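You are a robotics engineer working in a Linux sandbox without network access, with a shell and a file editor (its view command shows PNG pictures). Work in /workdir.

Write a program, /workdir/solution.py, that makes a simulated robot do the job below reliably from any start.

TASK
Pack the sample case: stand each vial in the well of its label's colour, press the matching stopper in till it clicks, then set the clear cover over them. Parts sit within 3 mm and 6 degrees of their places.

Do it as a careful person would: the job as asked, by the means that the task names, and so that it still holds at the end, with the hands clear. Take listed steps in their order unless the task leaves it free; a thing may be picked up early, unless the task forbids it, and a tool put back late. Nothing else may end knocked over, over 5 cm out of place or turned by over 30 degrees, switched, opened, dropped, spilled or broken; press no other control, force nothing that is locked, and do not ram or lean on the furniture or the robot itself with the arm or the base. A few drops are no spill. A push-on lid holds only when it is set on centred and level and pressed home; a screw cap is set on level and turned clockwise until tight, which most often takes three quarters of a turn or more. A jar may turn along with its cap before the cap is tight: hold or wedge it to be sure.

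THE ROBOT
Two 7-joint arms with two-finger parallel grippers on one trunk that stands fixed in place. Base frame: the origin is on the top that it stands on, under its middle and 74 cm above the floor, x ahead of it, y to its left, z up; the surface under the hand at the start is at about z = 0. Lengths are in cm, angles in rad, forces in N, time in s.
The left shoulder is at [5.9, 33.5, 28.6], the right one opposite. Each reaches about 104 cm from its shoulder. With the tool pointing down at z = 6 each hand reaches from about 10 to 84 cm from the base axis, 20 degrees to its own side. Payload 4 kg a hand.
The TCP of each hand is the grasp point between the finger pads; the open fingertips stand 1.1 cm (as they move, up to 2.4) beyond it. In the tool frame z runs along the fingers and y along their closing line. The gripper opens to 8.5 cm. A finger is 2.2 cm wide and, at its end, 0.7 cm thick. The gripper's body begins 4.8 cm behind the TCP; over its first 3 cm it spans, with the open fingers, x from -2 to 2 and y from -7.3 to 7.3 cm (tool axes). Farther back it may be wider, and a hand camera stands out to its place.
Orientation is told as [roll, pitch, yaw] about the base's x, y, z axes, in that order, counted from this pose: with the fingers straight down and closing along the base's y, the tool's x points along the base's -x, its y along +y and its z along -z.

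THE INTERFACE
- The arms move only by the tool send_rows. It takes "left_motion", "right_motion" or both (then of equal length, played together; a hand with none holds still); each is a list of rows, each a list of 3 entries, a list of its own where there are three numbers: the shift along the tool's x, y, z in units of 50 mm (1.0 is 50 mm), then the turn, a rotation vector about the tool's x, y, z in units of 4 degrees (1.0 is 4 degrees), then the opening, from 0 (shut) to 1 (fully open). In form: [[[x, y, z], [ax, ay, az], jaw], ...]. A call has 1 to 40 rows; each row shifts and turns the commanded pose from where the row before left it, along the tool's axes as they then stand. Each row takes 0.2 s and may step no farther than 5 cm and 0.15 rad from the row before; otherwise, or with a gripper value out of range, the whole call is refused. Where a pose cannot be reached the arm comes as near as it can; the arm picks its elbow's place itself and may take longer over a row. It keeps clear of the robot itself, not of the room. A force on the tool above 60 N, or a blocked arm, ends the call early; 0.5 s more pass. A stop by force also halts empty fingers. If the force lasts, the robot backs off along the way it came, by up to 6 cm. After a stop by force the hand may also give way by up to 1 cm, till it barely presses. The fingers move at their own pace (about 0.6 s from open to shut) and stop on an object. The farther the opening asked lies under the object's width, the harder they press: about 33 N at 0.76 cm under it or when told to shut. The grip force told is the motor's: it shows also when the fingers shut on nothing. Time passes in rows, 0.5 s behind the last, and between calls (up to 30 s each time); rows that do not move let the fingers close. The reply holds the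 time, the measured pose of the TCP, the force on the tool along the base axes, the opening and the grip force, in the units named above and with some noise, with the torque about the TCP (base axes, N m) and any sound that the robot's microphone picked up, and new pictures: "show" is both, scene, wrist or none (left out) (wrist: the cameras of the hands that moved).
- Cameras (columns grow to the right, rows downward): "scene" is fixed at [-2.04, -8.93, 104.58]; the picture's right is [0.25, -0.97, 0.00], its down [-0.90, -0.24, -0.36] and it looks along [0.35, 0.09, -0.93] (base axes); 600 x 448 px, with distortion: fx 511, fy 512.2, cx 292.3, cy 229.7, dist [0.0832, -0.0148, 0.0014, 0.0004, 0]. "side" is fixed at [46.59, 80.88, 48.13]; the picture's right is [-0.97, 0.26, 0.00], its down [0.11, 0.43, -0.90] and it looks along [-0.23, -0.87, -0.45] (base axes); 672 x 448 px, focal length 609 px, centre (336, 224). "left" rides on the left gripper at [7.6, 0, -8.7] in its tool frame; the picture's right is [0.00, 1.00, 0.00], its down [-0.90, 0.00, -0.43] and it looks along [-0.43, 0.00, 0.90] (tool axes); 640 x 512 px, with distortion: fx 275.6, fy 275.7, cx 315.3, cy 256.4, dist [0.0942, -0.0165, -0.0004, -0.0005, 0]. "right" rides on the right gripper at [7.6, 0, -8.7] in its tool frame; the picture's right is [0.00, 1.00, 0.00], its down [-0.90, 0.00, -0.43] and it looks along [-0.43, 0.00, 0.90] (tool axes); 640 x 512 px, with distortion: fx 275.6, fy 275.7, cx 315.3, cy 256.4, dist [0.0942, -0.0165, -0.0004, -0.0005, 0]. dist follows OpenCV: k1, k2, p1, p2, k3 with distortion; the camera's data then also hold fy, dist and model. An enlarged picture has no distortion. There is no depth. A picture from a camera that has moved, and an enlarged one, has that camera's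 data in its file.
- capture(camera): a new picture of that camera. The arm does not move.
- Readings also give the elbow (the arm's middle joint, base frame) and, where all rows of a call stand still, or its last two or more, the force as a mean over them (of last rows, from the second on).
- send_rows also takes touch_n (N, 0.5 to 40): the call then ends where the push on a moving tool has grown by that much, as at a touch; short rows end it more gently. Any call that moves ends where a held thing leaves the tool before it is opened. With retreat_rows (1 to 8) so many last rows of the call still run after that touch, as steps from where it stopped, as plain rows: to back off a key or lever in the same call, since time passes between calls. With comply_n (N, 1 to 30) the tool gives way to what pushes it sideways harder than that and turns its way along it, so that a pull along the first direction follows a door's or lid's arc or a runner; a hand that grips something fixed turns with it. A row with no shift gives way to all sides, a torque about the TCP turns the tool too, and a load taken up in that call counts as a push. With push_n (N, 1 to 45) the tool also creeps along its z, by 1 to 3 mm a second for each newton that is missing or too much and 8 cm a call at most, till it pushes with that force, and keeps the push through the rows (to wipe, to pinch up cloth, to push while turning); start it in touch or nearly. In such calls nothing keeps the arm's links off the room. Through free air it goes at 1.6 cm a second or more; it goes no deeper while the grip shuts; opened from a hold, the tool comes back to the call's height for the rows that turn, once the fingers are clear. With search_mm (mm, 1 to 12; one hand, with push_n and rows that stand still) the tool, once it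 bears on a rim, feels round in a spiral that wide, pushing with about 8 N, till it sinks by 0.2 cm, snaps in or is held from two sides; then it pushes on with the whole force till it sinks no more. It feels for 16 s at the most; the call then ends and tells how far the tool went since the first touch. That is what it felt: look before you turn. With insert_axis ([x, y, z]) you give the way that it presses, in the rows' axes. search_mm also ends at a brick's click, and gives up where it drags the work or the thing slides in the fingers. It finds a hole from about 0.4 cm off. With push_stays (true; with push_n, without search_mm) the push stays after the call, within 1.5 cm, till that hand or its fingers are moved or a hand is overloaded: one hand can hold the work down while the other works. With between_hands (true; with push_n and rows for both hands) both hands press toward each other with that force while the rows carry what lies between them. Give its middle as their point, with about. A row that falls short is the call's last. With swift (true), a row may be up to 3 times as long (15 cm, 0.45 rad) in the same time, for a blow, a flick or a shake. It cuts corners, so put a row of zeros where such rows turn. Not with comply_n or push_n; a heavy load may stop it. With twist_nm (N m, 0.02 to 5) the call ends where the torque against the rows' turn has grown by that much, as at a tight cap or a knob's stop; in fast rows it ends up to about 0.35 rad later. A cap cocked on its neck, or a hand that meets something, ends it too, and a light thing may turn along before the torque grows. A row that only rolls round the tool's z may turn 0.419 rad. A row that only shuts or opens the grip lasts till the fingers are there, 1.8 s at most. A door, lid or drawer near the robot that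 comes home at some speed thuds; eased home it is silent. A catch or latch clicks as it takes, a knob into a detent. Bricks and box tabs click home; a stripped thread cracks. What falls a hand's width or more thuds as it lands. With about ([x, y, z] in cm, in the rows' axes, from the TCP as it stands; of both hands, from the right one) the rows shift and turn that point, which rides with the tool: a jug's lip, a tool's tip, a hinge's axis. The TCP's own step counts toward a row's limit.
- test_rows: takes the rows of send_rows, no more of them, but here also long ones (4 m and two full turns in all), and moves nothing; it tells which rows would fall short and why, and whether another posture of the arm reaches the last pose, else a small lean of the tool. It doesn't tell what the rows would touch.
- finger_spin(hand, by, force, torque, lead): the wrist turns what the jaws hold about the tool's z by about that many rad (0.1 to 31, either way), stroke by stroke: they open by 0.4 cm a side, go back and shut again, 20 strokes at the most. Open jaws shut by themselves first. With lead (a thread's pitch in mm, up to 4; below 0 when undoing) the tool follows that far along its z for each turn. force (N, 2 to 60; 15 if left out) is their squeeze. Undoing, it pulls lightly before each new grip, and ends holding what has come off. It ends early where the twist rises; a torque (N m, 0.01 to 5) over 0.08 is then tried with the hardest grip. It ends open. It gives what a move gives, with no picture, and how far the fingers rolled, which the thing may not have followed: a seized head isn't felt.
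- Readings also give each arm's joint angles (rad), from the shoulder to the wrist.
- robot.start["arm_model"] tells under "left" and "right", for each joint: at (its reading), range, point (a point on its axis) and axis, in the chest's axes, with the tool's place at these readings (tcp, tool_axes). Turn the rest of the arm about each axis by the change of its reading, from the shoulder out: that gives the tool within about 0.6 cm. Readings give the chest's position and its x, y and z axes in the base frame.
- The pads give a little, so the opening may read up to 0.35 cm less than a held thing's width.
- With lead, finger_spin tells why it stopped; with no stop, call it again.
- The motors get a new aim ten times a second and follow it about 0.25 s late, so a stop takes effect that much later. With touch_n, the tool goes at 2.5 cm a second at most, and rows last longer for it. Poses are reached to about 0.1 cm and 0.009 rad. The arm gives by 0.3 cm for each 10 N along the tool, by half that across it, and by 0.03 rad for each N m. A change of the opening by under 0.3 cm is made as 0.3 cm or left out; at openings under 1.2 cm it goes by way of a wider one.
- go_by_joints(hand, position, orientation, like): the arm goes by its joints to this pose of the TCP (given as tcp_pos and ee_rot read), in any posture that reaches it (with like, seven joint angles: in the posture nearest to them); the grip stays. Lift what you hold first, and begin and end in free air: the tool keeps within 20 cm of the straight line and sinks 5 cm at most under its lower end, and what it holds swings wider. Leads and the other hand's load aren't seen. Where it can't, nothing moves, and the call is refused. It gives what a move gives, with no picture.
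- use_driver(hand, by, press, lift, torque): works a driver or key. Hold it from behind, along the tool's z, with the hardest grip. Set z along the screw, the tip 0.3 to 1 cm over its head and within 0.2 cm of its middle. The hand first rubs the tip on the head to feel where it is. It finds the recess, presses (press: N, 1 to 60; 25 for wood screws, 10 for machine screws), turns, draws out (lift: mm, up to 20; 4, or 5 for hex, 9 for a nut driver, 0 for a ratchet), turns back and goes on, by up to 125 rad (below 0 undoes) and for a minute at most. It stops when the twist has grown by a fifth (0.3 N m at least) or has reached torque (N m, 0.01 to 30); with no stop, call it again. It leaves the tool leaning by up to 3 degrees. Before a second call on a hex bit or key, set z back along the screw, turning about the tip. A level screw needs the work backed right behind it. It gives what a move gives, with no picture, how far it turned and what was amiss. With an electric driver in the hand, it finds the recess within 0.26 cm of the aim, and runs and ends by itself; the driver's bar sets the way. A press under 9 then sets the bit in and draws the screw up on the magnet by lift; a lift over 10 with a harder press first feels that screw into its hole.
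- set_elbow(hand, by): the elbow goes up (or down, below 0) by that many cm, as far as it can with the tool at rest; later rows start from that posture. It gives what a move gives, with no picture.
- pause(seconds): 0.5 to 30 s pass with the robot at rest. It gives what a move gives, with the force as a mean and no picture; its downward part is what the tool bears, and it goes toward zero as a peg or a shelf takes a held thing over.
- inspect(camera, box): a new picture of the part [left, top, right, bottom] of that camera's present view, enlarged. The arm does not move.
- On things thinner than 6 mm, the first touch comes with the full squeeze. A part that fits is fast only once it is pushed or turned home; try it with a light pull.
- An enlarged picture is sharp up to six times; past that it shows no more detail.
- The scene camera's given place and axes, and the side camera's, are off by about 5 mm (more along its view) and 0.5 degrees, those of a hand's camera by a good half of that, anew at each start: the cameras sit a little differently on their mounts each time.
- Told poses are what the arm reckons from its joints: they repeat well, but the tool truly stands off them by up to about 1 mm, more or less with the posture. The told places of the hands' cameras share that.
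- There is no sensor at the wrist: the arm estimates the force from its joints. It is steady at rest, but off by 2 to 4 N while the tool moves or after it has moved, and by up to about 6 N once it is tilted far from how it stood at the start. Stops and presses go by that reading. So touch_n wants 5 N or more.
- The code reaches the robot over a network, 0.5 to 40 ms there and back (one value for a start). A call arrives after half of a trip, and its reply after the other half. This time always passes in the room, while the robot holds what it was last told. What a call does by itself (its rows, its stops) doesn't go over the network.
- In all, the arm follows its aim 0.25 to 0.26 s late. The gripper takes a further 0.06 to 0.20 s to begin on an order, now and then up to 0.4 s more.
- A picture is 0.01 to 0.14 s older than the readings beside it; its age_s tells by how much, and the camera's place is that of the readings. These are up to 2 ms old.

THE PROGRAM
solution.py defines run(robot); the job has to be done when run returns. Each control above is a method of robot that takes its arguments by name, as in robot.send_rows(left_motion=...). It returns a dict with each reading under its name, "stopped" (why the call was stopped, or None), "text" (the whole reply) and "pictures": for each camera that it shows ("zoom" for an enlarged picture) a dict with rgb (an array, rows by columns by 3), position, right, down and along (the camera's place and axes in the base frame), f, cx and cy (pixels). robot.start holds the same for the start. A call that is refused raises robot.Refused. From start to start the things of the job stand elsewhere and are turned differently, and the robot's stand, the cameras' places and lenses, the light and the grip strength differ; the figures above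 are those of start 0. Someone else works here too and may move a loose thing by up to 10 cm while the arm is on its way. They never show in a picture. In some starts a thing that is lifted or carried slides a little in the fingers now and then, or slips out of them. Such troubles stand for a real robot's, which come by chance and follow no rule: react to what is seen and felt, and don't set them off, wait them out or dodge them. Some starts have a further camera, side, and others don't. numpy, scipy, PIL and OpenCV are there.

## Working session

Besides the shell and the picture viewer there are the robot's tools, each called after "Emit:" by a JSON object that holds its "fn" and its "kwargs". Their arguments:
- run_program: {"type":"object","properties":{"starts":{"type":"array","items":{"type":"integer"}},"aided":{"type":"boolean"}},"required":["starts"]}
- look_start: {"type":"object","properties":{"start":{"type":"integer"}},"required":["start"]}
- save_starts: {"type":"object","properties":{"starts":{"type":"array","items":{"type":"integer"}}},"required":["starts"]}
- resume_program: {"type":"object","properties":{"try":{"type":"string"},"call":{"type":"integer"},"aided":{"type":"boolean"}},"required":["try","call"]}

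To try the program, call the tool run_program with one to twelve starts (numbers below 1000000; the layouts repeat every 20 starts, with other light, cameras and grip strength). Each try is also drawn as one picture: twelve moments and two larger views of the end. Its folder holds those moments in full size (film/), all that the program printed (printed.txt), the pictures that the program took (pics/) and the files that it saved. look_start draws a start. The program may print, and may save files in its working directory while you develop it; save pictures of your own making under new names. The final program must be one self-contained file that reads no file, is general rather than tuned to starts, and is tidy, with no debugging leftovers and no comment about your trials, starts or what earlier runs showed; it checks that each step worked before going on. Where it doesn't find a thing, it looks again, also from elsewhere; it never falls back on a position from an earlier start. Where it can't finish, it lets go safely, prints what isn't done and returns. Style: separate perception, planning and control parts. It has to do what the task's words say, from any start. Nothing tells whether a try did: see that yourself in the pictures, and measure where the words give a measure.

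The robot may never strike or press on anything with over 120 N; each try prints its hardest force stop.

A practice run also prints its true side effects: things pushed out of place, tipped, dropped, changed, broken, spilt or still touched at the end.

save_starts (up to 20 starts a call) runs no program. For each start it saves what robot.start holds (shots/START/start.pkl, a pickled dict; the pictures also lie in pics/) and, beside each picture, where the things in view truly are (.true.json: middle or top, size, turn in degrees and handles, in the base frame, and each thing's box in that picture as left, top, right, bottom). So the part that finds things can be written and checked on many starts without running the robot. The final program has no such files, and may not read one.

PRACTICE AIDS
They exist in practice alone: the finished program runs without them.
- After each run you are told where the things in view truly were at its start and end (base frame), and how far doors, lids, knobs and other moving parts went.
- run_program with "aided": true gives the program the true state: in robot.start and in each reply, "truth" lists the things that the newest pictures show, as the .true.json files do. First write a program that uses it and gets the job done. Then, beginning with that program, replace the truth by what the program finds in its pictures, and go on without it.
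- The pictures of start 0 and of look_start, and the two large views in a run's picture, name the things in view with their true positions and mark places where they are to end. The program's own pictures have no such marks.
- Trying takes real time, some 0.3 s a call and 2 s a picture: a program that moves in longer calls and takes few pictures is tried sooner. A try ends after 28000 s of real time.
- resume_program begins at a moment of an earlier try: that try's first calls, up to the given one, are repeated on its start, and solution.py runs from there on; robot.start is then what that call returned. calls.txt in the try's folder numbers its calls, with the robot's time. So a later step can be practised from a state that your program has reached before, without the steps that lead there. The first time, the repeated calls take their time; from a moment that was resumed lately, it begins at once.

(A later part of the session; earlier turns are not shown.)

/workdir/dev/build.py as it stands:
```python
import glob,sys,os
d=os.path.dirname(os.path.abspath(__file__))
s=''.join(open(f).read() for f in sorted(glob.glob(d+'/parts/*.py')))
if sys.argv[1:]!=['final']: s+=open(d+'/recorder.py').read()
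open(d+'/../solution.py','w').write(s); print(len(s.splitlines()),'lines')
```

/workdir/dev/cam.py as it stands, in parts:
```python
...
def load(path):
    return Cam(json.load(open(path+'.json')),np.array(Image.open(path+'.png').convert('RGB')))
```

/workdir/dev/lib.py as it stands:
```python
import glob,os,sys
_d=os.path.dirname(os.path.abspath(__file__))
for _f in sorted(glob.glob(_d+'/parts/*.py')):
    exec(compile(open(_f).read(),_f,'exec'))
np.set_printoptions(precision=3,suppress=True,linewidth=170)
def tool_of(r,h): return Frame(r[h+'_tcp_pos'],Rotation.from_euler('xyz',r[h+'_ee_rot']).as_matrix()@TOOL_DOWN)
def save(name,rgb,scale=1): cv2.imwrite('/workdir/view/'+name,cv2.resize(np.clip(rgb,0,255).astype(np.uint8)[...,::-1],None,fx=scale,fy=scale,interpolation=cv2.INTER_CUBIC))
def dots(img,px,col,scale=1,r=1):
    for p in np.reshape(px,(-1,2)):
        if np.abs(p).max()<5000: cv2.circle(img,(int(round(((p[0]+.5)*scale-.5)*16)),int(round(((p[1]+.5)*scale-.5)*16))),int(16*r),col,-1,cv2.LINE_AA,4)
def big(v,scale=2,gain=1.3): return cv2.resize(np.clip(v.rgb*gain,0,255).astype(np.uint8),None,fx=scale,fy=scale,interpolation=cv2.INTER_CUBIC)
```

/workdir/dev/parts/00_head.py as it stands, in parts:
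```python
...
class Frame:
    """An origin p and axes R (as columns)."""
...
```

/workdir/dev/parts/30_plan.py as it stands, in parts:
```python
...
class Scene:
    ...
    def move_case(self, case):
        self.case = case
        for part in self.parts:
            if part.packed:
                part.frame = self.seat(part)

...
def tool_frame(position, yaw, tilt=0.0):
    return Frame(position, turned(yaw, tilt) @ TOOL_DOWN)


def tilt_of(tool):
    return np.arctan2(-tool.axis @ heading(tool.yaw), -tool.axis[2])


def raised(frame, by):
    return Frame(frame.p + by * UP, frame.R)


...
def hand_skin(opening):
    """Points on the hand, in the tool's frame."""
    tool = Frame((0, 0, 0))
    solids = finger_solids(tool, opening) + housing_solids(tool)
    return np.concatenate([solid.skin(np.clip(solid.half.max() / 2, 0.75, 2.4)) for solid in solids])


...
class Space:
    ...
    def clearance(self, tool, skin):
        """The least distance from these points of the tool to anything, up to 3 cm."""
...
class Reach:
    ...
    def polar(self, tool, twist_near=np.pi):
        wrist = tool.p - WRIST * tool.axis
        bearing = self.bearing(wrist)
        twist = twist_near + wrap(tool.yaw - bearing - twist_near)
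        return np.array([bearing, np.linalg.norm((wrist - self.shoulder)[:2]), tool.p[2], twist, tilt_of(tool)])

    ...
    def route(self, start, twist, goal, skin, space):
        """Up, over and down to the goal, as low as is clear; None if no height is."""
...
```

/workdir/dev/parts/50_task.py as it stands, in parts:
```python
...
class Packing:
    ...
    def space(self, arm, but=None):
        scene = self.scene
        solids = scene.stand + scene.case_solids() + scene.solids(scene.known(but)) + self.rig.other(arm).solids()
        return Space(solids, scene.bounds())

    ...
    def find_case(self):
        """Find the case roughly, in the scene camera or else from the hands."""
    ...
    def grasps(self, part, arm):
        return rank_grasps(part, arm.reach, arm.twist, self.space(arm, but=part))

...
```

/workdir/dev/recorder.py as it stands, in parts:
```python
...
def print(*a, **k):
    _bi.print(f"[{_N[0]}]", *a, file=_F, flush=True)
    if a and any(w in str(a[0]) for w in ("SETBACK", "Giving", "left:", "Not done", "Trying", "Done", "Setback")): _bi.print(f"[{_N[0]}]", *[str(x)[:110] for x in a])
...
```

View /workdir/view/a.png

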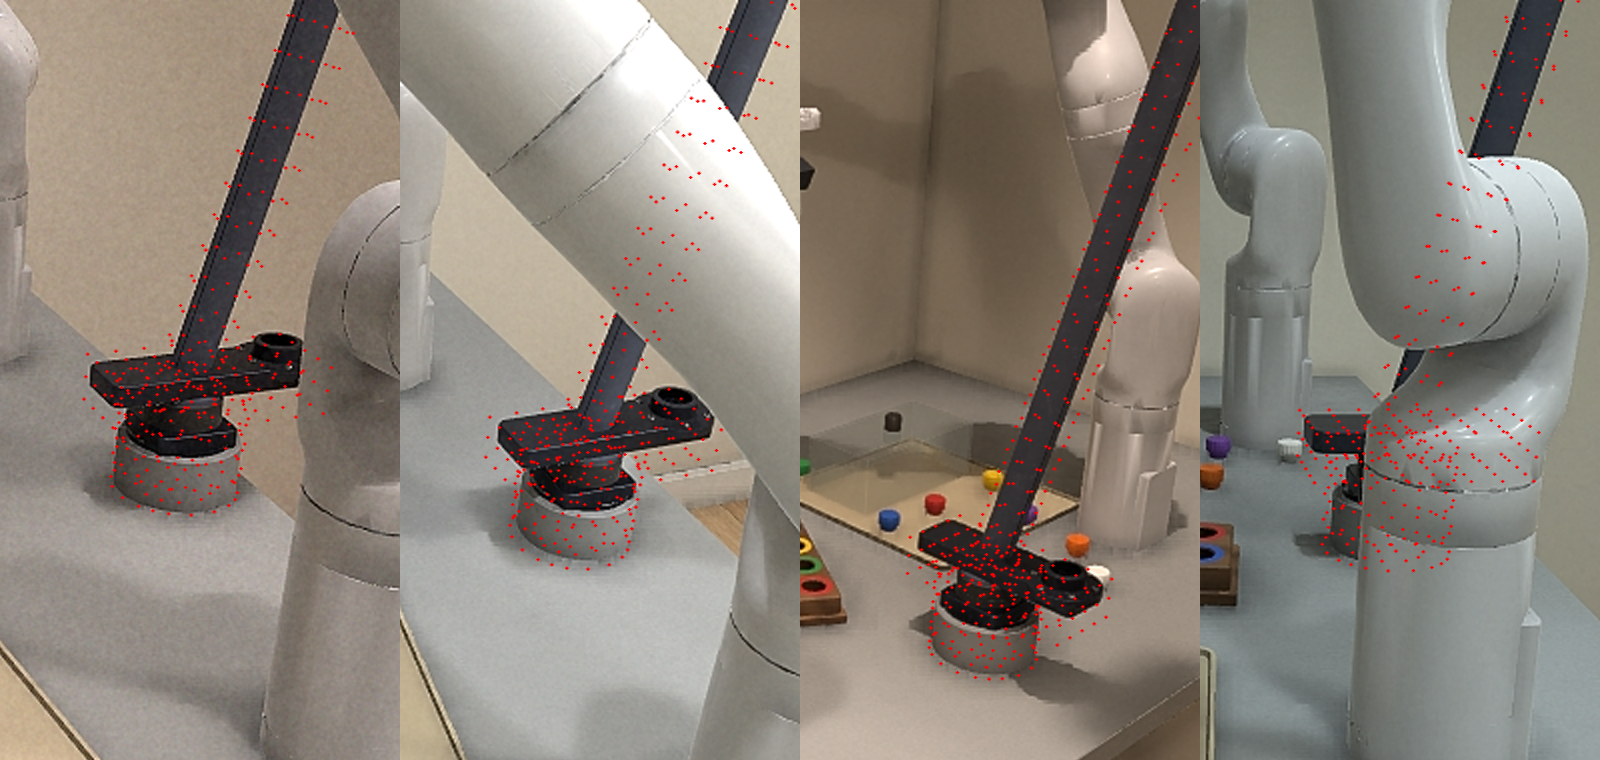

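```bash
cd /workdir && python3 dev/build.py && cat > dev/t_route.py <<'EOF'
from lib import *
import pickle,time
d=pickle.load(open('/workdir/shots/15/start.pkl','rb'))
class R: start=d; Refused=KeyError
j=Packing(R); a=j.arms['right']
j.scene.move_case(j.find_case()); t=time.time()
p=j.scene.parts[9]
st=tool_frame((26,3,14),4.2)
for xy in((2.8,-11),(0,-19.5),(5.6,-24.5),(7.5,-21.5),(3,-43),(9,-40.5),(7,-54),(14,-30)):
    p.frame=Frame((*xy,0)); g=j.grasps(p,a); print(xy,len(g),[(round(float(c),2),round(float(a.reach.polar(t)[3]),2),round(float(tilt_of(t)),2),bool(a.reach.route(st,3.1,raised(t,9),hand_skin(3.6),j.space(a))),round(float(j.space(a).clearance(raised(t,9),hand_skin(3.6))),1)) for c,t in g[:5]])
EOF
python3 dev/t_route.py
```

```text
1337 lines
(2.8, -11) 6 [(4.08, 5.35, 0.75, True, 3.0), (4.19, 2.21, -0.75, True, 3.0), (6.06, 5.33, 0.6, True, 2.8), (6.18, 2.18, -0.6, True, 2.8), (6.82, 5.43, 0.75, True, 2.5)]
(0, -19.5) 6 [(2.47, 3.28, -0.45, False, 2.4), (2.48, 3.2, -0.45, False, 1.0), (2.53, 2.75, -0.45, True, 3.0), (2.54, 2.66, -0.45, True, 3.0), (5.24, 3.11, -0.45, False, 0.7)]
(5.6, -24.5) 9 [(3.22, 3.34, -0.6, True, 1.3), (3.22, 3.29, -0.6, True, 1.8), (3.23, 3.24, -0.6, True, 2.2), (3.23, 3.18, -0.6, True, 2.6), (3.24, 3.13, -0.6, True, 2.7)]
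(7.5, -21.5) 6 [(2.47, 3.36, -0.45, True, 3.0), (2.47, 3.28, -0.45, True, 3.0), (2.48, 3.2, -0.45, True, 3.0), (2.49, 3.12, -0.45, True, 3.0), (2.5, 3.04, -0.45, True, 3.0)]
(3, -43) 2 [(3.95, 3.53, -0.75, True, 1.4), (6.28, 3.56, -0.75, True, 0.3)]
(9, -40.5) 2 [(3.22, 3.34, -0.6, True, 1.0), (3.22, 3.29, -0.6, True, 1.3)]
(7, -54) 9 [(0.95, 3.67, -0.15, True, 3.0), (0.95, 3.53, -0.15, True, 3.0), (0.96, 3.39, -0.15, True, 3.0), (0.98, 3.24, -0.15, True, 3.0), (0.99, 3.1, -0.15, True, 3.0)]
(14, -30) 9 [(3.22, 3.35, -0.6, True, 1.4), (3.22, 3.3, -0.6, True, 1.8), (3.23, 3.25, -0.6, True, 2.2), (3.23, 3.19, -0.6, True, 2.5), (3.24, 3.14, -0.6, True, 2.8)]
```

Emit:
{"fn": "run_program", "kwargs": {"starts": [0,1,9,15], "aided": true}}

```text
start 0: the program ran to its end; ended at 581 s after 403 calls; force stops 0; side effects: none; picture: runs/007_start0/film.png
truly, at the start (base frame, cm): sample case middle [33.8, -6.0, 1.6], turned -174.0 degrees; black vial middle [42.1, 24.4, 3.2], turned 72.0 degrees; yellow vial middle [41.8, 12.2, 3.2], turned 24.0 degrees; green vial middle [47.0, 23.6, 3.2], turned 104.0 degrees; red vial middle [42.3, 32.2, 3.2], turned -86.0 degrees; purple vial middle [44.4, 17.5, 3.2], turned 176.0 degrees; orange vial middle [35.4, 20.2, 3.2], turned 179.0 degrees; white vial middle [36.4, 14.7, 3.2], turned -95.0 degrees; blue vial middle [31.9, 12.7, 3.2], turned 98.0 degrees; case cover middle [44.8, -33.4, 5.0], turned -103.0 degrees; black stopper middle [16.1, -24.2, 1.0], turned 129.0 degrees; yellow stopper middle [31.5, -41.2, 1.4], turned -140.0 degrees; green stopper middle [35.8, -22.7, 1.4], turned -12.0 degrees; red stopper middle [47.4, -18.9, 1.0], turned 73.0 degrees; purple stopper middle [18.8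, -33.9, 1.0], turned 26.0 degrees; orange stopper middle [29.0, -32.9, 1.4], turned 39.0 degrees
truly, at the end (base frame, cm): sample case middle [33.8, -6.0, 1.6], turned -174.0 degrees; black vial middle [40.9, -7.6, 4.0], turned -115.0 degrees; yellow vial middle [36.4, -8.0, 4.0], turned 4.0 degrees; green vial middle [31.7, -8.5, 4.0], turned 164.0 degrees; red vial middle [27.2, -9.0, 4.0], turned -85.0 degrees; purple vial middle [40.5, -3.0, 4.0], turned 27.0 degrees; orange vial middle [35.9, -3.5, 4.0], turned 62.0 degrees; white vial middle [31.3, -3.9, 4.0], turned -45.0 degrees; blue vial middle [26.7, -4.4, 4.0], turned 69.0 degrees; case cover middle [33.8, -6.0, 5.8], turned -174.0 degrees; black stopper middle [40.9, -7.6, 6.9], turned -131.0 degrees; yellow stopper middle [36.4, -8.0, 6.9], turned -49.0 degrees; green stopper middle [31.7, -8.5, 6.9], turned 17.0 degrees; red stopper middle [27.2, -9.0, 6.9], turned 52.0 degrees; purple stopper middle [40.5, -3.0, 6.9], turned 127.0 degrees; orange stopper middle [35.9, -3.5, 6.9], turned 102.0 degrees
[322] SETBACK the case is not where it was None None [33.89 -5.98 19.12] 2.2
[401] Giving up: not all covers are packed.
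[403] left: ['clear cover']
real 623 calls 403

start 1: the program ran to its end; ended at 510 s after 341 calls; force stops 0; side effects: none; picture: runs/007_start1/film.png
truly, at the start (base frame, cm): sample case middle [30.3, -12.7, 1.6], turned 29.0 degrees; black vial middle [42.7, 5.9, 3.2], turned 64.0 degrees; yellow vial middle [36.5, 10.3, 3.2], turned 25.0 degrees; green vial middle [48.9, 5.4, 3.2], turned 69.0 degrees; red vial middle [38.3, 23.9, 3.2], turned -83.0 degrees; purple vial middle [44.5, 17.2, 3.2], turned 121.0 degrees; orange vial middle [38.1, 3.4, 3.2], turned 41.0 degrees; white vial middle [50.7, 17.7, 3.2], turned 162.0 degrees; blue vial middle [38.2, 18.1, 3.2], turned 103.0 degrees; case cover middle [44.1, -42.7, 5.0], turned -85.0 degrees; black stopper middle [12.0, -41.6, 1.0], turned -165.0 degrees; yellow stopper middle [34.9, -55.0, 1.4], turned 80.0 degrees; green stopper middle [32.0, -33.9, 1.4], turned -21.0 degrees; red stopper middle [35.1, -28.4, 1.0], turned 14.0 degrees; purple stopper middle [28.8, -29.4, 1.0], turned 171.0 degrees; orange stopper middle [20.7, -55.5, 1.0], turned -156.0 degrees
truly, at the end (base frame, cm): sample case middle [30.2, -12.6, 1.6], turned 29.0 degrees; black vial middle [23.1, -14.1, 4.0], turned 43.0 degrees; yellow vial middle [27.2, -11.7, 4.0], turned -4.0 degrees; green vial middle [31.1, -9.5, 4.0], turned 48.0 degrees; red vial middle [35.1, -7.2, 4.0], turned 128.0 degrees; purple vial middle [25.3, -18.0, 4.0], turned -130.0 degrees; orange vial middle [29.3, -15.7, 4.0], turned 52.0 degrees; white vial middle [33.4, -13.4, 4.0], turned 121.0 degrees; blue vial middle [37.4, -11.2, 4.0], turned -79.0 degrees; case cover middle [30.2, -12.6, 5.8], turned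 30.0 degrees; black stopper middle [23.1, -14.1, 6.9], turned -64.0 degrees; yellow stopper middle [27.2, -11.7, 6.9], turned 90.0 degrees; green stopper middle [31.1, -9.5, 6.9], turned 18.0 degrees; red stopper middle [35.1, -7.2, 6.9], turned 44.0 degrees; purple stopper middle [25.3, -18.0, 6.9], turned -138.0 degrees; orange stopper middle [29.3, -15.7, 6.9], turned -8.0 degrees
[341] left: []
real 535 calls 341

start 9: the program ran to its end; ended at 0 s after 0 calls; force stops 0; side effects: none; picture: runs/007_start9/film.png
truly, at the start (base frame, cm): sample case middle [32.3, -17.0, 1.6], turned 179.0 degrees; black vial middle [44.6, 7.4, 3.2], turned 68.0 degrees; yellow vial middle [37.9, 17.0, 3.2], turned -113.0 degrees; green vial middle [31.7, 3.2, 3.2], turned 179.0 degrees; red vial middle [29.8, 11.0, 3.2], turned -152.0 degrees; purple vial middle [27.3, -1.4, 3.2], turned 33.0 degrees; orange vial middle [45.5, 15.4, 3.2], turned 7.0 degrees; white vial middle [45.7, 20.0, 3.2], turned -9.0 degrees; blue vial middle [35.9, 12.6, 3.2], turned -2.0 degrees; case cover middle [40.9, -48.2, 5.0], turned -89.0 degrees; black stopper middle [6.9, -54.4, 1.0], turned -61.0 degrees; yellow stopper middle [32.3, -57.0, 1.4], turned -73.0 degrees; green stopper middle [30.3, -36.6, 1.4], turned -177.0 degrees; red stopper middle [31.1, -45.5, 1.4], turned -89.0 degrees; purple stopper middle [23.6, -57.7, 1.4], turned 69.0 degrees; orange stopper middle [3.2, -43.3, 1.0], turned -23.0 degrees
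truly, at the end (base frame, cm): sample case middle [32.3, -17.0, 1.6], turned 179.0 degrees; black vial middle [44.6, 7.4, 3.2], turned 68.0 degrees; yellow vial middle [37.9, 17.0, 3.2], turned -113.0 degrees; green vial middle [31.7, 3.2, 3.2], turned 179.0 degrees; red vial middle [29.8, 11.0, 3.2], turned -152.0 degrees; purple vial middle [27.3, -1.4, 3.2], turned 33.0 degrees; orange vial middle [45.5, 15.4, 3.2], turned 7.0 degrees; white vial middle [45.7, 20.0, 3.2], turned -9.0 degrees; blue vial middle [35.9, 12.6, 3.2], turned -2.0 degrees; case cover middle [40.9, -48.2, 5.0], turned -89.0 degrees; black stopper middle [6.9, -54.4, 1.0], turned -61.0 degrees; yellow stopper middle [32.3, -57.0, 1.4], turned -73.0 degrees; green stopper middle [30.3, -36.6, 1.4], turned -177.0 degrees; red stopper middle [31.1, -45.5, 1.4], turned -89.0 degrees; purple stopper middle [23.6, -57.7, 1.4], turned 69.0 degrees; orange stopper middle [3.2, -43.3, 1.0], turned -23.0 degrees
[0] Trying again: the left arm found no way.
[0] Trying again: the left arm found no way.
[0] Giving up: the left arm found no way.
Traceback (most recent call last):
  File "solution.py", line 1335, in run
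    try: _real_run(_Rec(robot))
         ~~~~~~~~~^^^^^^^^^^^^^
  File "solution.py", line 1303, in run
    job.park(arm)
    ~~~~~~~~^^^^^
  File "solution.py", line 1049, in park
    self.travel(arm, [tool_frame(spot, arm.reach.bearing(spot) + twist) for twist in twists])
    ~~~~~~~~~~~^^^^^^^^^^^^^^^^^^^^^^^^^^^^^^^^^^^^^^^^^^^^^^^^^^^^^^^^^^^^^^^^^^^^^^^^^^^^^^
  File "solution.py", line 1041, in travel
    raise Setback(f"the {arm.side} arm found no way")
<run_path>.Setback: the left arm found no way

real 2 calls 0

start 15: the program ran to its end; ended at 1317 s after 880 calls; force stops 0; side effects: none; picture: runs/007_start15/film.png
truly, at the start (base frame, cm): sample case middle [22.8, 6.5, 1.6], turned 149.0 degrees; black vial middle [34.5, 23.7, 3.2], turned 100.0 degrees; yellow vial middle [29.2, 22.5, 3.2], turned 51.0 degrees; green vial middle [39.9, 44.1, 3.2], turned 164.0 degrees; red vial middle [25.2, 34.3, 3.2], turned -32.0 degrees; purple vial middle [33.7, 40.5, 3.2], turned 105.0 degrees; orange vial middle [39.0, 33.0, 3.2], turned 54.0 degrees; white vial middle [39.3, 22.8, 3.2], turned 129.0 degrees; blue vial middle [30.3, 30.3, 3.2], turned 78.0 degrees; case cover middle [32.5, -22.5, 5.0], turned -90.0 degrees; black stopper middle [2.8, -11.0, 1.0], turned -49.0 degrees; yellow stopper middle [22.7, -30.9, 1.4], turned -90.0 degrees; green stopper middle [41.6, -15.6, 1.0], turned -10.0 degrees; red stopper middle [22.7, -19.7, 1.4], turned -90.0 degrees; purple stopper middle [13.9, -25.9, 1.4], turned 155.0 degrees; orange stopper middle [5.7, -24.3, 1.0], turned -36.0 degrees
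truly, at the end (base frame, cm): sample case middle [22.8, 6.6, 1.6], turned 149.0 degrees; black vial middle [27.5, 1.1, 4.0], turned -60.0 degrees; yellow vial middle [23.5, 3.4, 4.0], turned 41.0 degrees; green vial middle [19.6, 5.8, 4.0], turned 173.0 degrees; red vial middle [15.7, 8.1, 4.0], turned -41.0 degrees; purple vial middle [29.9, 5.1, 4.0], turned -77.0 degrees; orange vial middle [26.0, 7.4, 4.0], turned -2.0 degrees; white vial middle [22.0, 9.8, 4.0], turned 19.0 degrees; blue vial middle [18.1, 12.1, 4.0], turned 89.0 degrees; case cover middle [32.5, -22.5, 5.0], turned -90.0 degrees; black stopper middle [-4.2, -10.7, 1.0], turned -51.0 degrees; yellow stopper middle [22.7, -30.9, 1.4], turned -90.0 degrees; green stopper middle [19.6, 5.8, 6.9], turned 31.0 degrees; red stopper middle [15.7, 8.1, 6.9], turned -140.0 degrees; purple stopper middle [29.9, 5.1, 6.9], turned -138.0 degrees; orange stopper middle [26.0, 7.4, 6.9], turned 65.0 degrees
[486] SETBACK the black vial is not where it was None None [33.73 40.61 12.56] 3.64
[573] SETBACK the black vial is not where it was None None [33.73 40.48 12.65] 3.6
[790] SETBACK the fingers missed the black stopper None None [  4.09 -11.19   3.37] 0.0
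[798] SETBACK the right arm found no way None None [  3.   -10.94  21.26] 8.52
[821] SETBACK the right arm found no way None None [ 11.38 -11.28  23.47] 8.48
[844] SETBACK the right arm found no way None None [ 11.32 -11.29  23.54] 8.52
[852] SETBACK the right arm found no way None None [ 22.79 -35.98  23.39] 8.52
[860] SETBACK the right arm found no way None None [ 23.02 -35.76  23.41] 8.52
[868] SETBACK the right arm found no way None None [ 22.97 -35.79  23.5 ] 8.48
[876] SETBACK the right arm found no way None None [ 23.05 -35.71  23.41] 8.52
[878] Giving up: not all stoppers are packed.
[880] left: ['yellow stopper', 'black stopper', 'clear cover']
real 1224 calls 880
```

```bash
cd /workdir; cut -c1-200 runs/007_start0/log.txt | head -150
```

```text
[11] calibration right [0.13 0.04 0.17] [33.79 -5.95  0.  ] 0.098 [0.9, 0.9, 0.88] [205.57537842 194.85293579 183.18270874] [7, 2, 3, 5, 6, 0, 4, 1]
[11] found green stopper [ 35.85 -22.83   0.2 ] -0.0 [ 0.  38.7] True
[11] found red stopper [ 47.27 -18.69   0.16] -0.0 [ 0.  14.8] True
[11] found white stopper [ 29.16 -23.35   0.34] -0.0 [ 0.  31.6] True
[11] found blue vial [31.99 12.7   0.35] -0.0 [ 0.2 23.7] True
[14] found black stopper [ 16.33 -24.11   0.19] -0.0 [ 0.  31.5] True
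[14] looked at [ 36 -26]
[17] found clear cover [ 44.78 -33.39   0.29] 1.347 False True
[17] looked at [ 36 -36]
[20] found blue stopper [ 33.75 -36.13   0.26] -0.0 [ 0.  21.4] True
[20] found yellow stopper [ 31.44 -41.3    0.28] -0.0 [ 0.1 26.8] True
[20] found orange stopper [ 28.91 -32.88   0.25] -0.0 [ 0.  15.7] True
[20] found purple stopper [ 18.88 -33.83   0.11] -0.0 [ 0.1 27.1] True
[20] looked at [ 22 -20]
[31] calibration left [-0.03 -0.15 -0.39] [33.72 -6.05  0.  ] 0.103 [0.97, 0.96, 0.96] [210.99578857 201.55969238 191.2509613 ] [7, 2, 3, 5, 6, 0, 4, 1]
[31] found white vial [36.26 14.56  0.38] -0.0 [ 0.  18.4] True
[34] found yellow vial [41.81 12.14  0.33] -0.0 [ 0.1 21.1] True
[34] found purple vial [44.47 17.48  0.37] -0.0 [ 0.6 10.4] True
[34] looked at [36 26]
[37] found red vial [42.27 32.2   0.41] -0.0 [1.6 7.6] True
[37] looked at [36 36]
[40] found black vial [42.16 24.48  0.3 ] -0.0 [ 0.  48.6] True
[40] found orange vial [35.42 20.17  0.31] -0.0 [ 0.  15.4] True
[40] looked at [22 20]
[43] looked at [20 40]
[46] looked at [46 20]
[49] looked at [10 16]
[52] looked at [10 46]
[52] no look at [40 46] the left arm found no way
[55] found green vial [47.01 23.67  0.46] -0.0 [ 0.2 24.8] True
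[55] looked at [26 30]
[55] blue vial 81.6
[58]   confirm [31.92 12.64  0.42] 0.91 [ 784. 1024. 1243.   42.    0.   21.   47.   15.]
[58]   grasp [31.92 12.64  5.82] -2.79 0.0 2.72
[60]   closed 2.37 [ 0.04 -0.03  0.03]
[61]   grip [-0.057  0.     5.426  0.006  2.793] kept [-0.016 -0.042 -0.     0.   ] 0.77 free [ 0.133 -0.048 -0.11  -0.011] 0.8
[64]   grip [-0.057  0.     5.426  0.006  2.793] kept [-0.059 -0.037 -0.     0.   ] 0.74 free [ 0.117 -0.046 -0.132 -0.013] 0.8
[65]   case [33.7  -5.99  0.  ] 0.1039 0.95 0.82
[66]   touch [-0.02  0.04  0.  ] [-0.6, 1.5, -0.6] None
[69]   case [33.69 -5.98  0.  ] 0.1022 0.94 0.79
[69] yellow vial 102.1
[72]   confirm [41.72 12.15  0.38] 0.88 [ 70.  19.   0.  39. 387. 144.  85.  80.]
[72]   grasp [41.72 12.15  5.78] -2.79 0.0 2.14
[74]   closed 2.41 [-0.02 -0.02 -0.01]
[75]   grip [0.018 0.    5.387 0.002 2.789] kept [-0.023 -0.027 -0.     0.   ] 0.71 free [ 0.155 -0.031 -0.139 -0.012] 0.81
[78]   grip [0.018 0.    5.387 0.002 2.789] kept [-0.053 -0.079 -0.     0.   ] 0.68 free [ 0.143 -0.079 -0.153 -0.015] 0.77
[79]   case [33.67 -6.    0.  ] 0.1019 0.69 0.54
[80]   touch [-0.01 -0.04 -0.03] [-2.4, 2.5, 6.3] None
[83]   case [33.68 -6.02  0.  ] 0.1033 0.96 0.76
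[83] orange vial 120.4
[86]   confirm [35.41 20.15  0.41] 0.89 [ 15.   0.  24.  61. 318.  99.  95.  82.]
[86]   grasp [35.41 20.15  5.81] -2.62 0.0 1.23
[88]   closed 2.41 [ 0.04  0.   -0.08]
[89]   grip [-0.036  0.     5.323  0.     2.616] kept [-0.046 -0.006 -0.     0.   ] 0.69 free [ 0.138 -0.007 -0.143 -0.012] 0.81
[92]   grip [-0.036  0.     5.323  0.     2.616] kept [-0.093 -0.032 -0.     0.   ] 0.78 free [ 0.051 -0.028 -0.099 -0.012] 0.83
[93]   case [33.73 -6.    0.  ] 0.1018 0.96 0.88
[94]   touch [ 0.04 -0.02 -0.01] [-1.9, 1.5, 0.8] None
[97]   case [33.71 -6.    0.  ] 0.101 0.96 0.86
[97] red vial 141.2
[100]   confirm [42.29 32.22  0.39] 0.91 [  0.  11.  66.  80. 258.  72.  78.  47.]
[100]   grasp [42.29 32.22  5.79] 2.44 0.0 2.74
[102]   closed 2.41 [ 0.03 -0.04 -0.05]
[103]   grip [-0.071  0.     5.345  0.004 -2.442] kept [-0.04  -0.057 -0.     0.   ] 0.72 free [ 0.137 -0.046 -0.146 -0.012] 0.83
[106]   grip [-0.071  0.     5.345  0.004 -2.442] kept [-0.083 -0.065 -0.     0.   ] 0.72 free [ 0.095 -0.057 -0.145 -0.012] 0.81
[107]   case [33.68 -5.98  0.  ] 0.102 0.95 0.78
[108]   touch [-0.03  0.   -0.04] [-1.6, 1.9, 1.8] None
[111]   case [33.67 -5.98  0.  ] 0.102 0.93 0.79
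[111] black vial 161.2
[114]   confirm [42.15 24.42  0.4 ] 0.88 [ 94.  50.  38.  52. 405. 145. 134.   0.]
[114]   grasp [42.15 24.42  5.8 ] -2.97 0.0 1.73
[116]   closed 2.41 [-0.02 -0.01  0.  ]
[117]   grip [ 0.046  0.     5.402 -0.005  2.966] kept [-0.054 -0.058 -0.     0.   ] 0.68 free [ 0.125 -0.056 -0.145 -0.011] 0.83
[120]   grip [ 0.046  0.     5.402 -0.005  2.966] kept [-0.086  0.043 -0.     0.   ] 0.68 free [ 0.093  0.043 -0.169 -0.008] 0.83
[121]   case [33.73 -6.03  0.  ] 0.1027 0.94 0.74
[122]   touch [ 0.01 -0.02 -0.03] [-1.1, 2.2, 1.0] None
[125]   case [33.72 -6.05  0.  ] 0.1027 0.91 0.71
[125] green vial 184.4
[128]   confirm [47.   23.59  0.41] 0.87 [530. 363. 205.   1. 136. 201.  32.   5.]
[128]   grasp [47.   23.59  5.81] 1.92 0.0 2.61
[130]   closed 2.41 [-0.03 -0.01  0.01]
[131]   grip [ 0.002  0.     5.408  0.    -1.92 ] kept [-0.083 -0.01  -0.     0.   ] 0.78 free [ 0.069 -0.007 -0.109 -0.012] 0.83
[134]   grip [ 0.002  0.     5.408  0.    -1.92 ] kept [-0.075 -0.07  -0.     0.   ] 0.69 free [ 0.11  -0.066 -0.147 -0.013] 0.81
[135]   case [33.68 -5.99  0.  ] 0.1031 0.81 0.65
[136]   touch [-0.    0.08  0.  ] [0.6, 1.3, 0.7] None
[139]   case [33.69 -6.01  0.  ] 0.1028 0.8 0.65
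[139] purple vial 204.7
[142]   confirm [44.44 17.44  0.4 ] 0.91 [257. 400. 613. 118.  48.   1.  19.   6.]
[142]   grasp [44.44 17.44  5.8 ] -2.79 0.0 3.0
[144]   closed 2.41 [-0.01 -0.03  0.04]
[145]   grip [ 0.032  0.     5.439 -0.002  2.796] kept [-0.121 -0.019 -0.     0.   ] 0.69 free [ 0.079 -0.016 -0.149 -0.014] 0.8
[148]   grip [ 0.032  0.     5.439 -0.002  2.796] kept [-0.115  0.03  -0.     0.   ] 0.69 free [ 0.077  0.024 -0.147 -0.014] 0.8
[149]   case [33.73 -6.03  0.  ] 0.1022 0.95 0.75
[150]   touch [-0.01  0.06 -0.03] [-0.3, 0.9, 1.0] None
[153]   case [33.74 -6.03  0.  ] 0.1023 0.92 0.74
[153] white vial 225.9
[156]   confirm [36.38 14.61  0.43] 0.69 [ 97.  52.  41.  53. 406. 146.   0.  36.]
[156]   grasp [36.38 14.61  5.83] 1.57 0.0 3.0
[158]   closed 2.41 [-0.03  0.   -0.03]
[159]   grip [ 0.002  0.     5.369  0.    -1.573] kept [-0.055 -0.014 -0.     0.   ] 0.6 free [ 0.111 -0.021 -0.113 -0.015] 0.7
[162]   grip [ 0.002  0.     5.369  0.    -1.573] kept [-0.095 -0.056 -0.     0.   ] 0.58 free [ 0.094 -0.058 -0.129 -0.016] 0.76
[163]   case [33.7  -5.97  0.  ] 0.1027 0.84 0.69
[164]   touch [ 0.03 -0.   -0.02] [0.0, 2.1, 1.0] None
[167]   case [33.69 -5.99  0.  ] 0.1027 0.85 0.7
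[167] green stopper 244.1
[172]   confirm [ 35.76 -22.73   0.19] 0.68 [708. 511. 317.   0.  91. 155.  39.  21.]
[172]   grasp [ 35.76 -22.73   3.55] -2.79 0.0 0.98
[174]   closed 2.52 [ 0.03 -0.08 -0.06]
[175]   grip [ 0.005  0.     3.299 -0.002  2.791] kept [-0.2  -0.04 -0.   -0.  ] 0.44 free [-0.053 -0.039 -0.125 -0.029] 0.52
[178]   grip [ 0.005  0.     3.299 -0.002  2.791] kept [-0.196 -0.017 -0.    -0.   ] 0.48 free [ 0.026 -0.013 -0.203 -0.035] 0.54
[179]   case [33.81 -5.97  0.  ] 0.0972 0.71 0.68
[180]   touch [0.05 0.09 0.5 ] [-0.3, -0.5, 2.6] None
[184]   grip [-0.191 -0.017  3.299 -0.002  2.791] kept [ 0.021  0.002  0.    -0.   ] 0.45 free [ 0.237  0.009 -0.19  -0.037] 0.57
[185]   case [33.81 -5.96  0.  ] 0.0973 0.71 0.68
[186]   touch [0.08 0.14 0.49] [-0.3, -0.5, 2.9] None
[187]    stopped: stopped in row 5 (right hand): it sank and bears again, or is held from two sides; the commanded pose is now the measured one
[187]   search [-0.16 -0.3  -0.17] [-0.7, -1.1, 1.6] None
[188]   push 18 [-0.08 -0.2  -0.22] [-2.2, -1.8, 17.1] None
[189]    heard: snap
[189]   push 24 [-0.1  -0.2  -0.32] [-3.0, -2.5, 25.2] snap
[192]   case [33.82 -5.97  0.  ] 0.0977 0.74 0.69
[192] white stopper 282.8
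[195]   confirm [ 29.15 -23.39   0.21] 0.83 [147.  87.  58.  55. 385. 177.   0.  18.]
[195]   grasp [ 29.15 -23.39   3.55] -2.62 0.0 3.0
[197]   closed 2.52 [-0.01  0.01 -0.14]
[198]   grip [0.006 0.    3.2   0.    2.617] kept [-0.099 -0.036 -0.    -0.   ] 0.31 free [-0.041 -0.036 -0.179  0.026] 0.49
[201]   grip [0.006 0.    3.2   0.    2.617] kept [-0.078 -0.033 -0.     0.   ] 0.22 free [-0.039 -0.025 -0.2    0.046] 0.36
[202]   case [33.82 -5.96  0.  ] 0.0985 0.52 0.49
[203]   touch [-0.   -0.01 -0.09] [0.4, -1.1, 1.0] None
[204]   push 18 [ 0.03 -0.02 -0.17] [-2.0, -4.4, 17.0] None
[205]   push 24 [ 0.03  0.03 -0.2 ] [-2.3, -4.8, 21.1] None
[206]   push 28 [ 0.08  0.03 -0.22] [-3.5, -5.4, 27.9] None
[209]   case [33.8  -5.95  0.  ] 0.0983 0.61 0.57
[209] yellow stopper 305.2
[212]   confirm [ 31.44 -41.17   0.21] 0.82 [ 78.  23.   0.  37. 378. 148.  46.  56.]
[212]   grasp [ 31.44 -41.17   3.55] 2.62 0.0 0.97
[214]   closed 2.56 [0.02 0.02 0.07]
[215]   grip [-0.008  0.     3.41   0.    -2.611] kept [ 0.001 -0.05  -0.     0.   ] 0.44 free [ 0.011 -0.045  0.016 -0.03 ] 0.49
[218]   grip [-0.008  0.     3.41   0.    -2.611] kept [ 0.102  0.018 -0.     0.   ] 0.44 free [ 0.136  0.02  -0.002 -0.039] 0.52
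[219]   case [33.83 -5.96  0.  ] 0.0982 0.65 0.59
[220]   touch [ 0.04 -0.06 -0.06] [-1.3, -1.4, 3.3] None
[221]   push 18 [ 0.07  0.05 -0.11] [-3.1, -3.1, 17.7] None
[222]    heard: snap
[222]   push 24 [ 0.08  0.03 -0.24] [-4.3, -3.6, 24.4] snap
[225]   case [33.82 -5.96  0.  ] 0.0978 0.63 0.61
[225] blue stopper 329.1
[228]   confirm [ 33.71 -36.12   0.18] 0.74 [ 785. 1025. 1238.   42.    0.   21.   68.   50.]
[228]   grasp [ 33.71 -36.12   3.55] -2.97 0.0 1.01
[230]   closed 2.52 [ 0.06 -0.05 -0.11]
[231]   grip [-0.036  0.     3.259 -0.005  2.969] kept [-0.138 -0.032  0.    -0.   ] 0.46 free [ 0.02  -0.042 -0.119 -0.037] 0.55
[234]   grip [-0.036  0.     3.259 -0.005  2.969] kept [-0.141 -0.032 -0.    -0.   ] 0.49 free [-0.023 -0.035 -0.089 -0.033] 0.59
```

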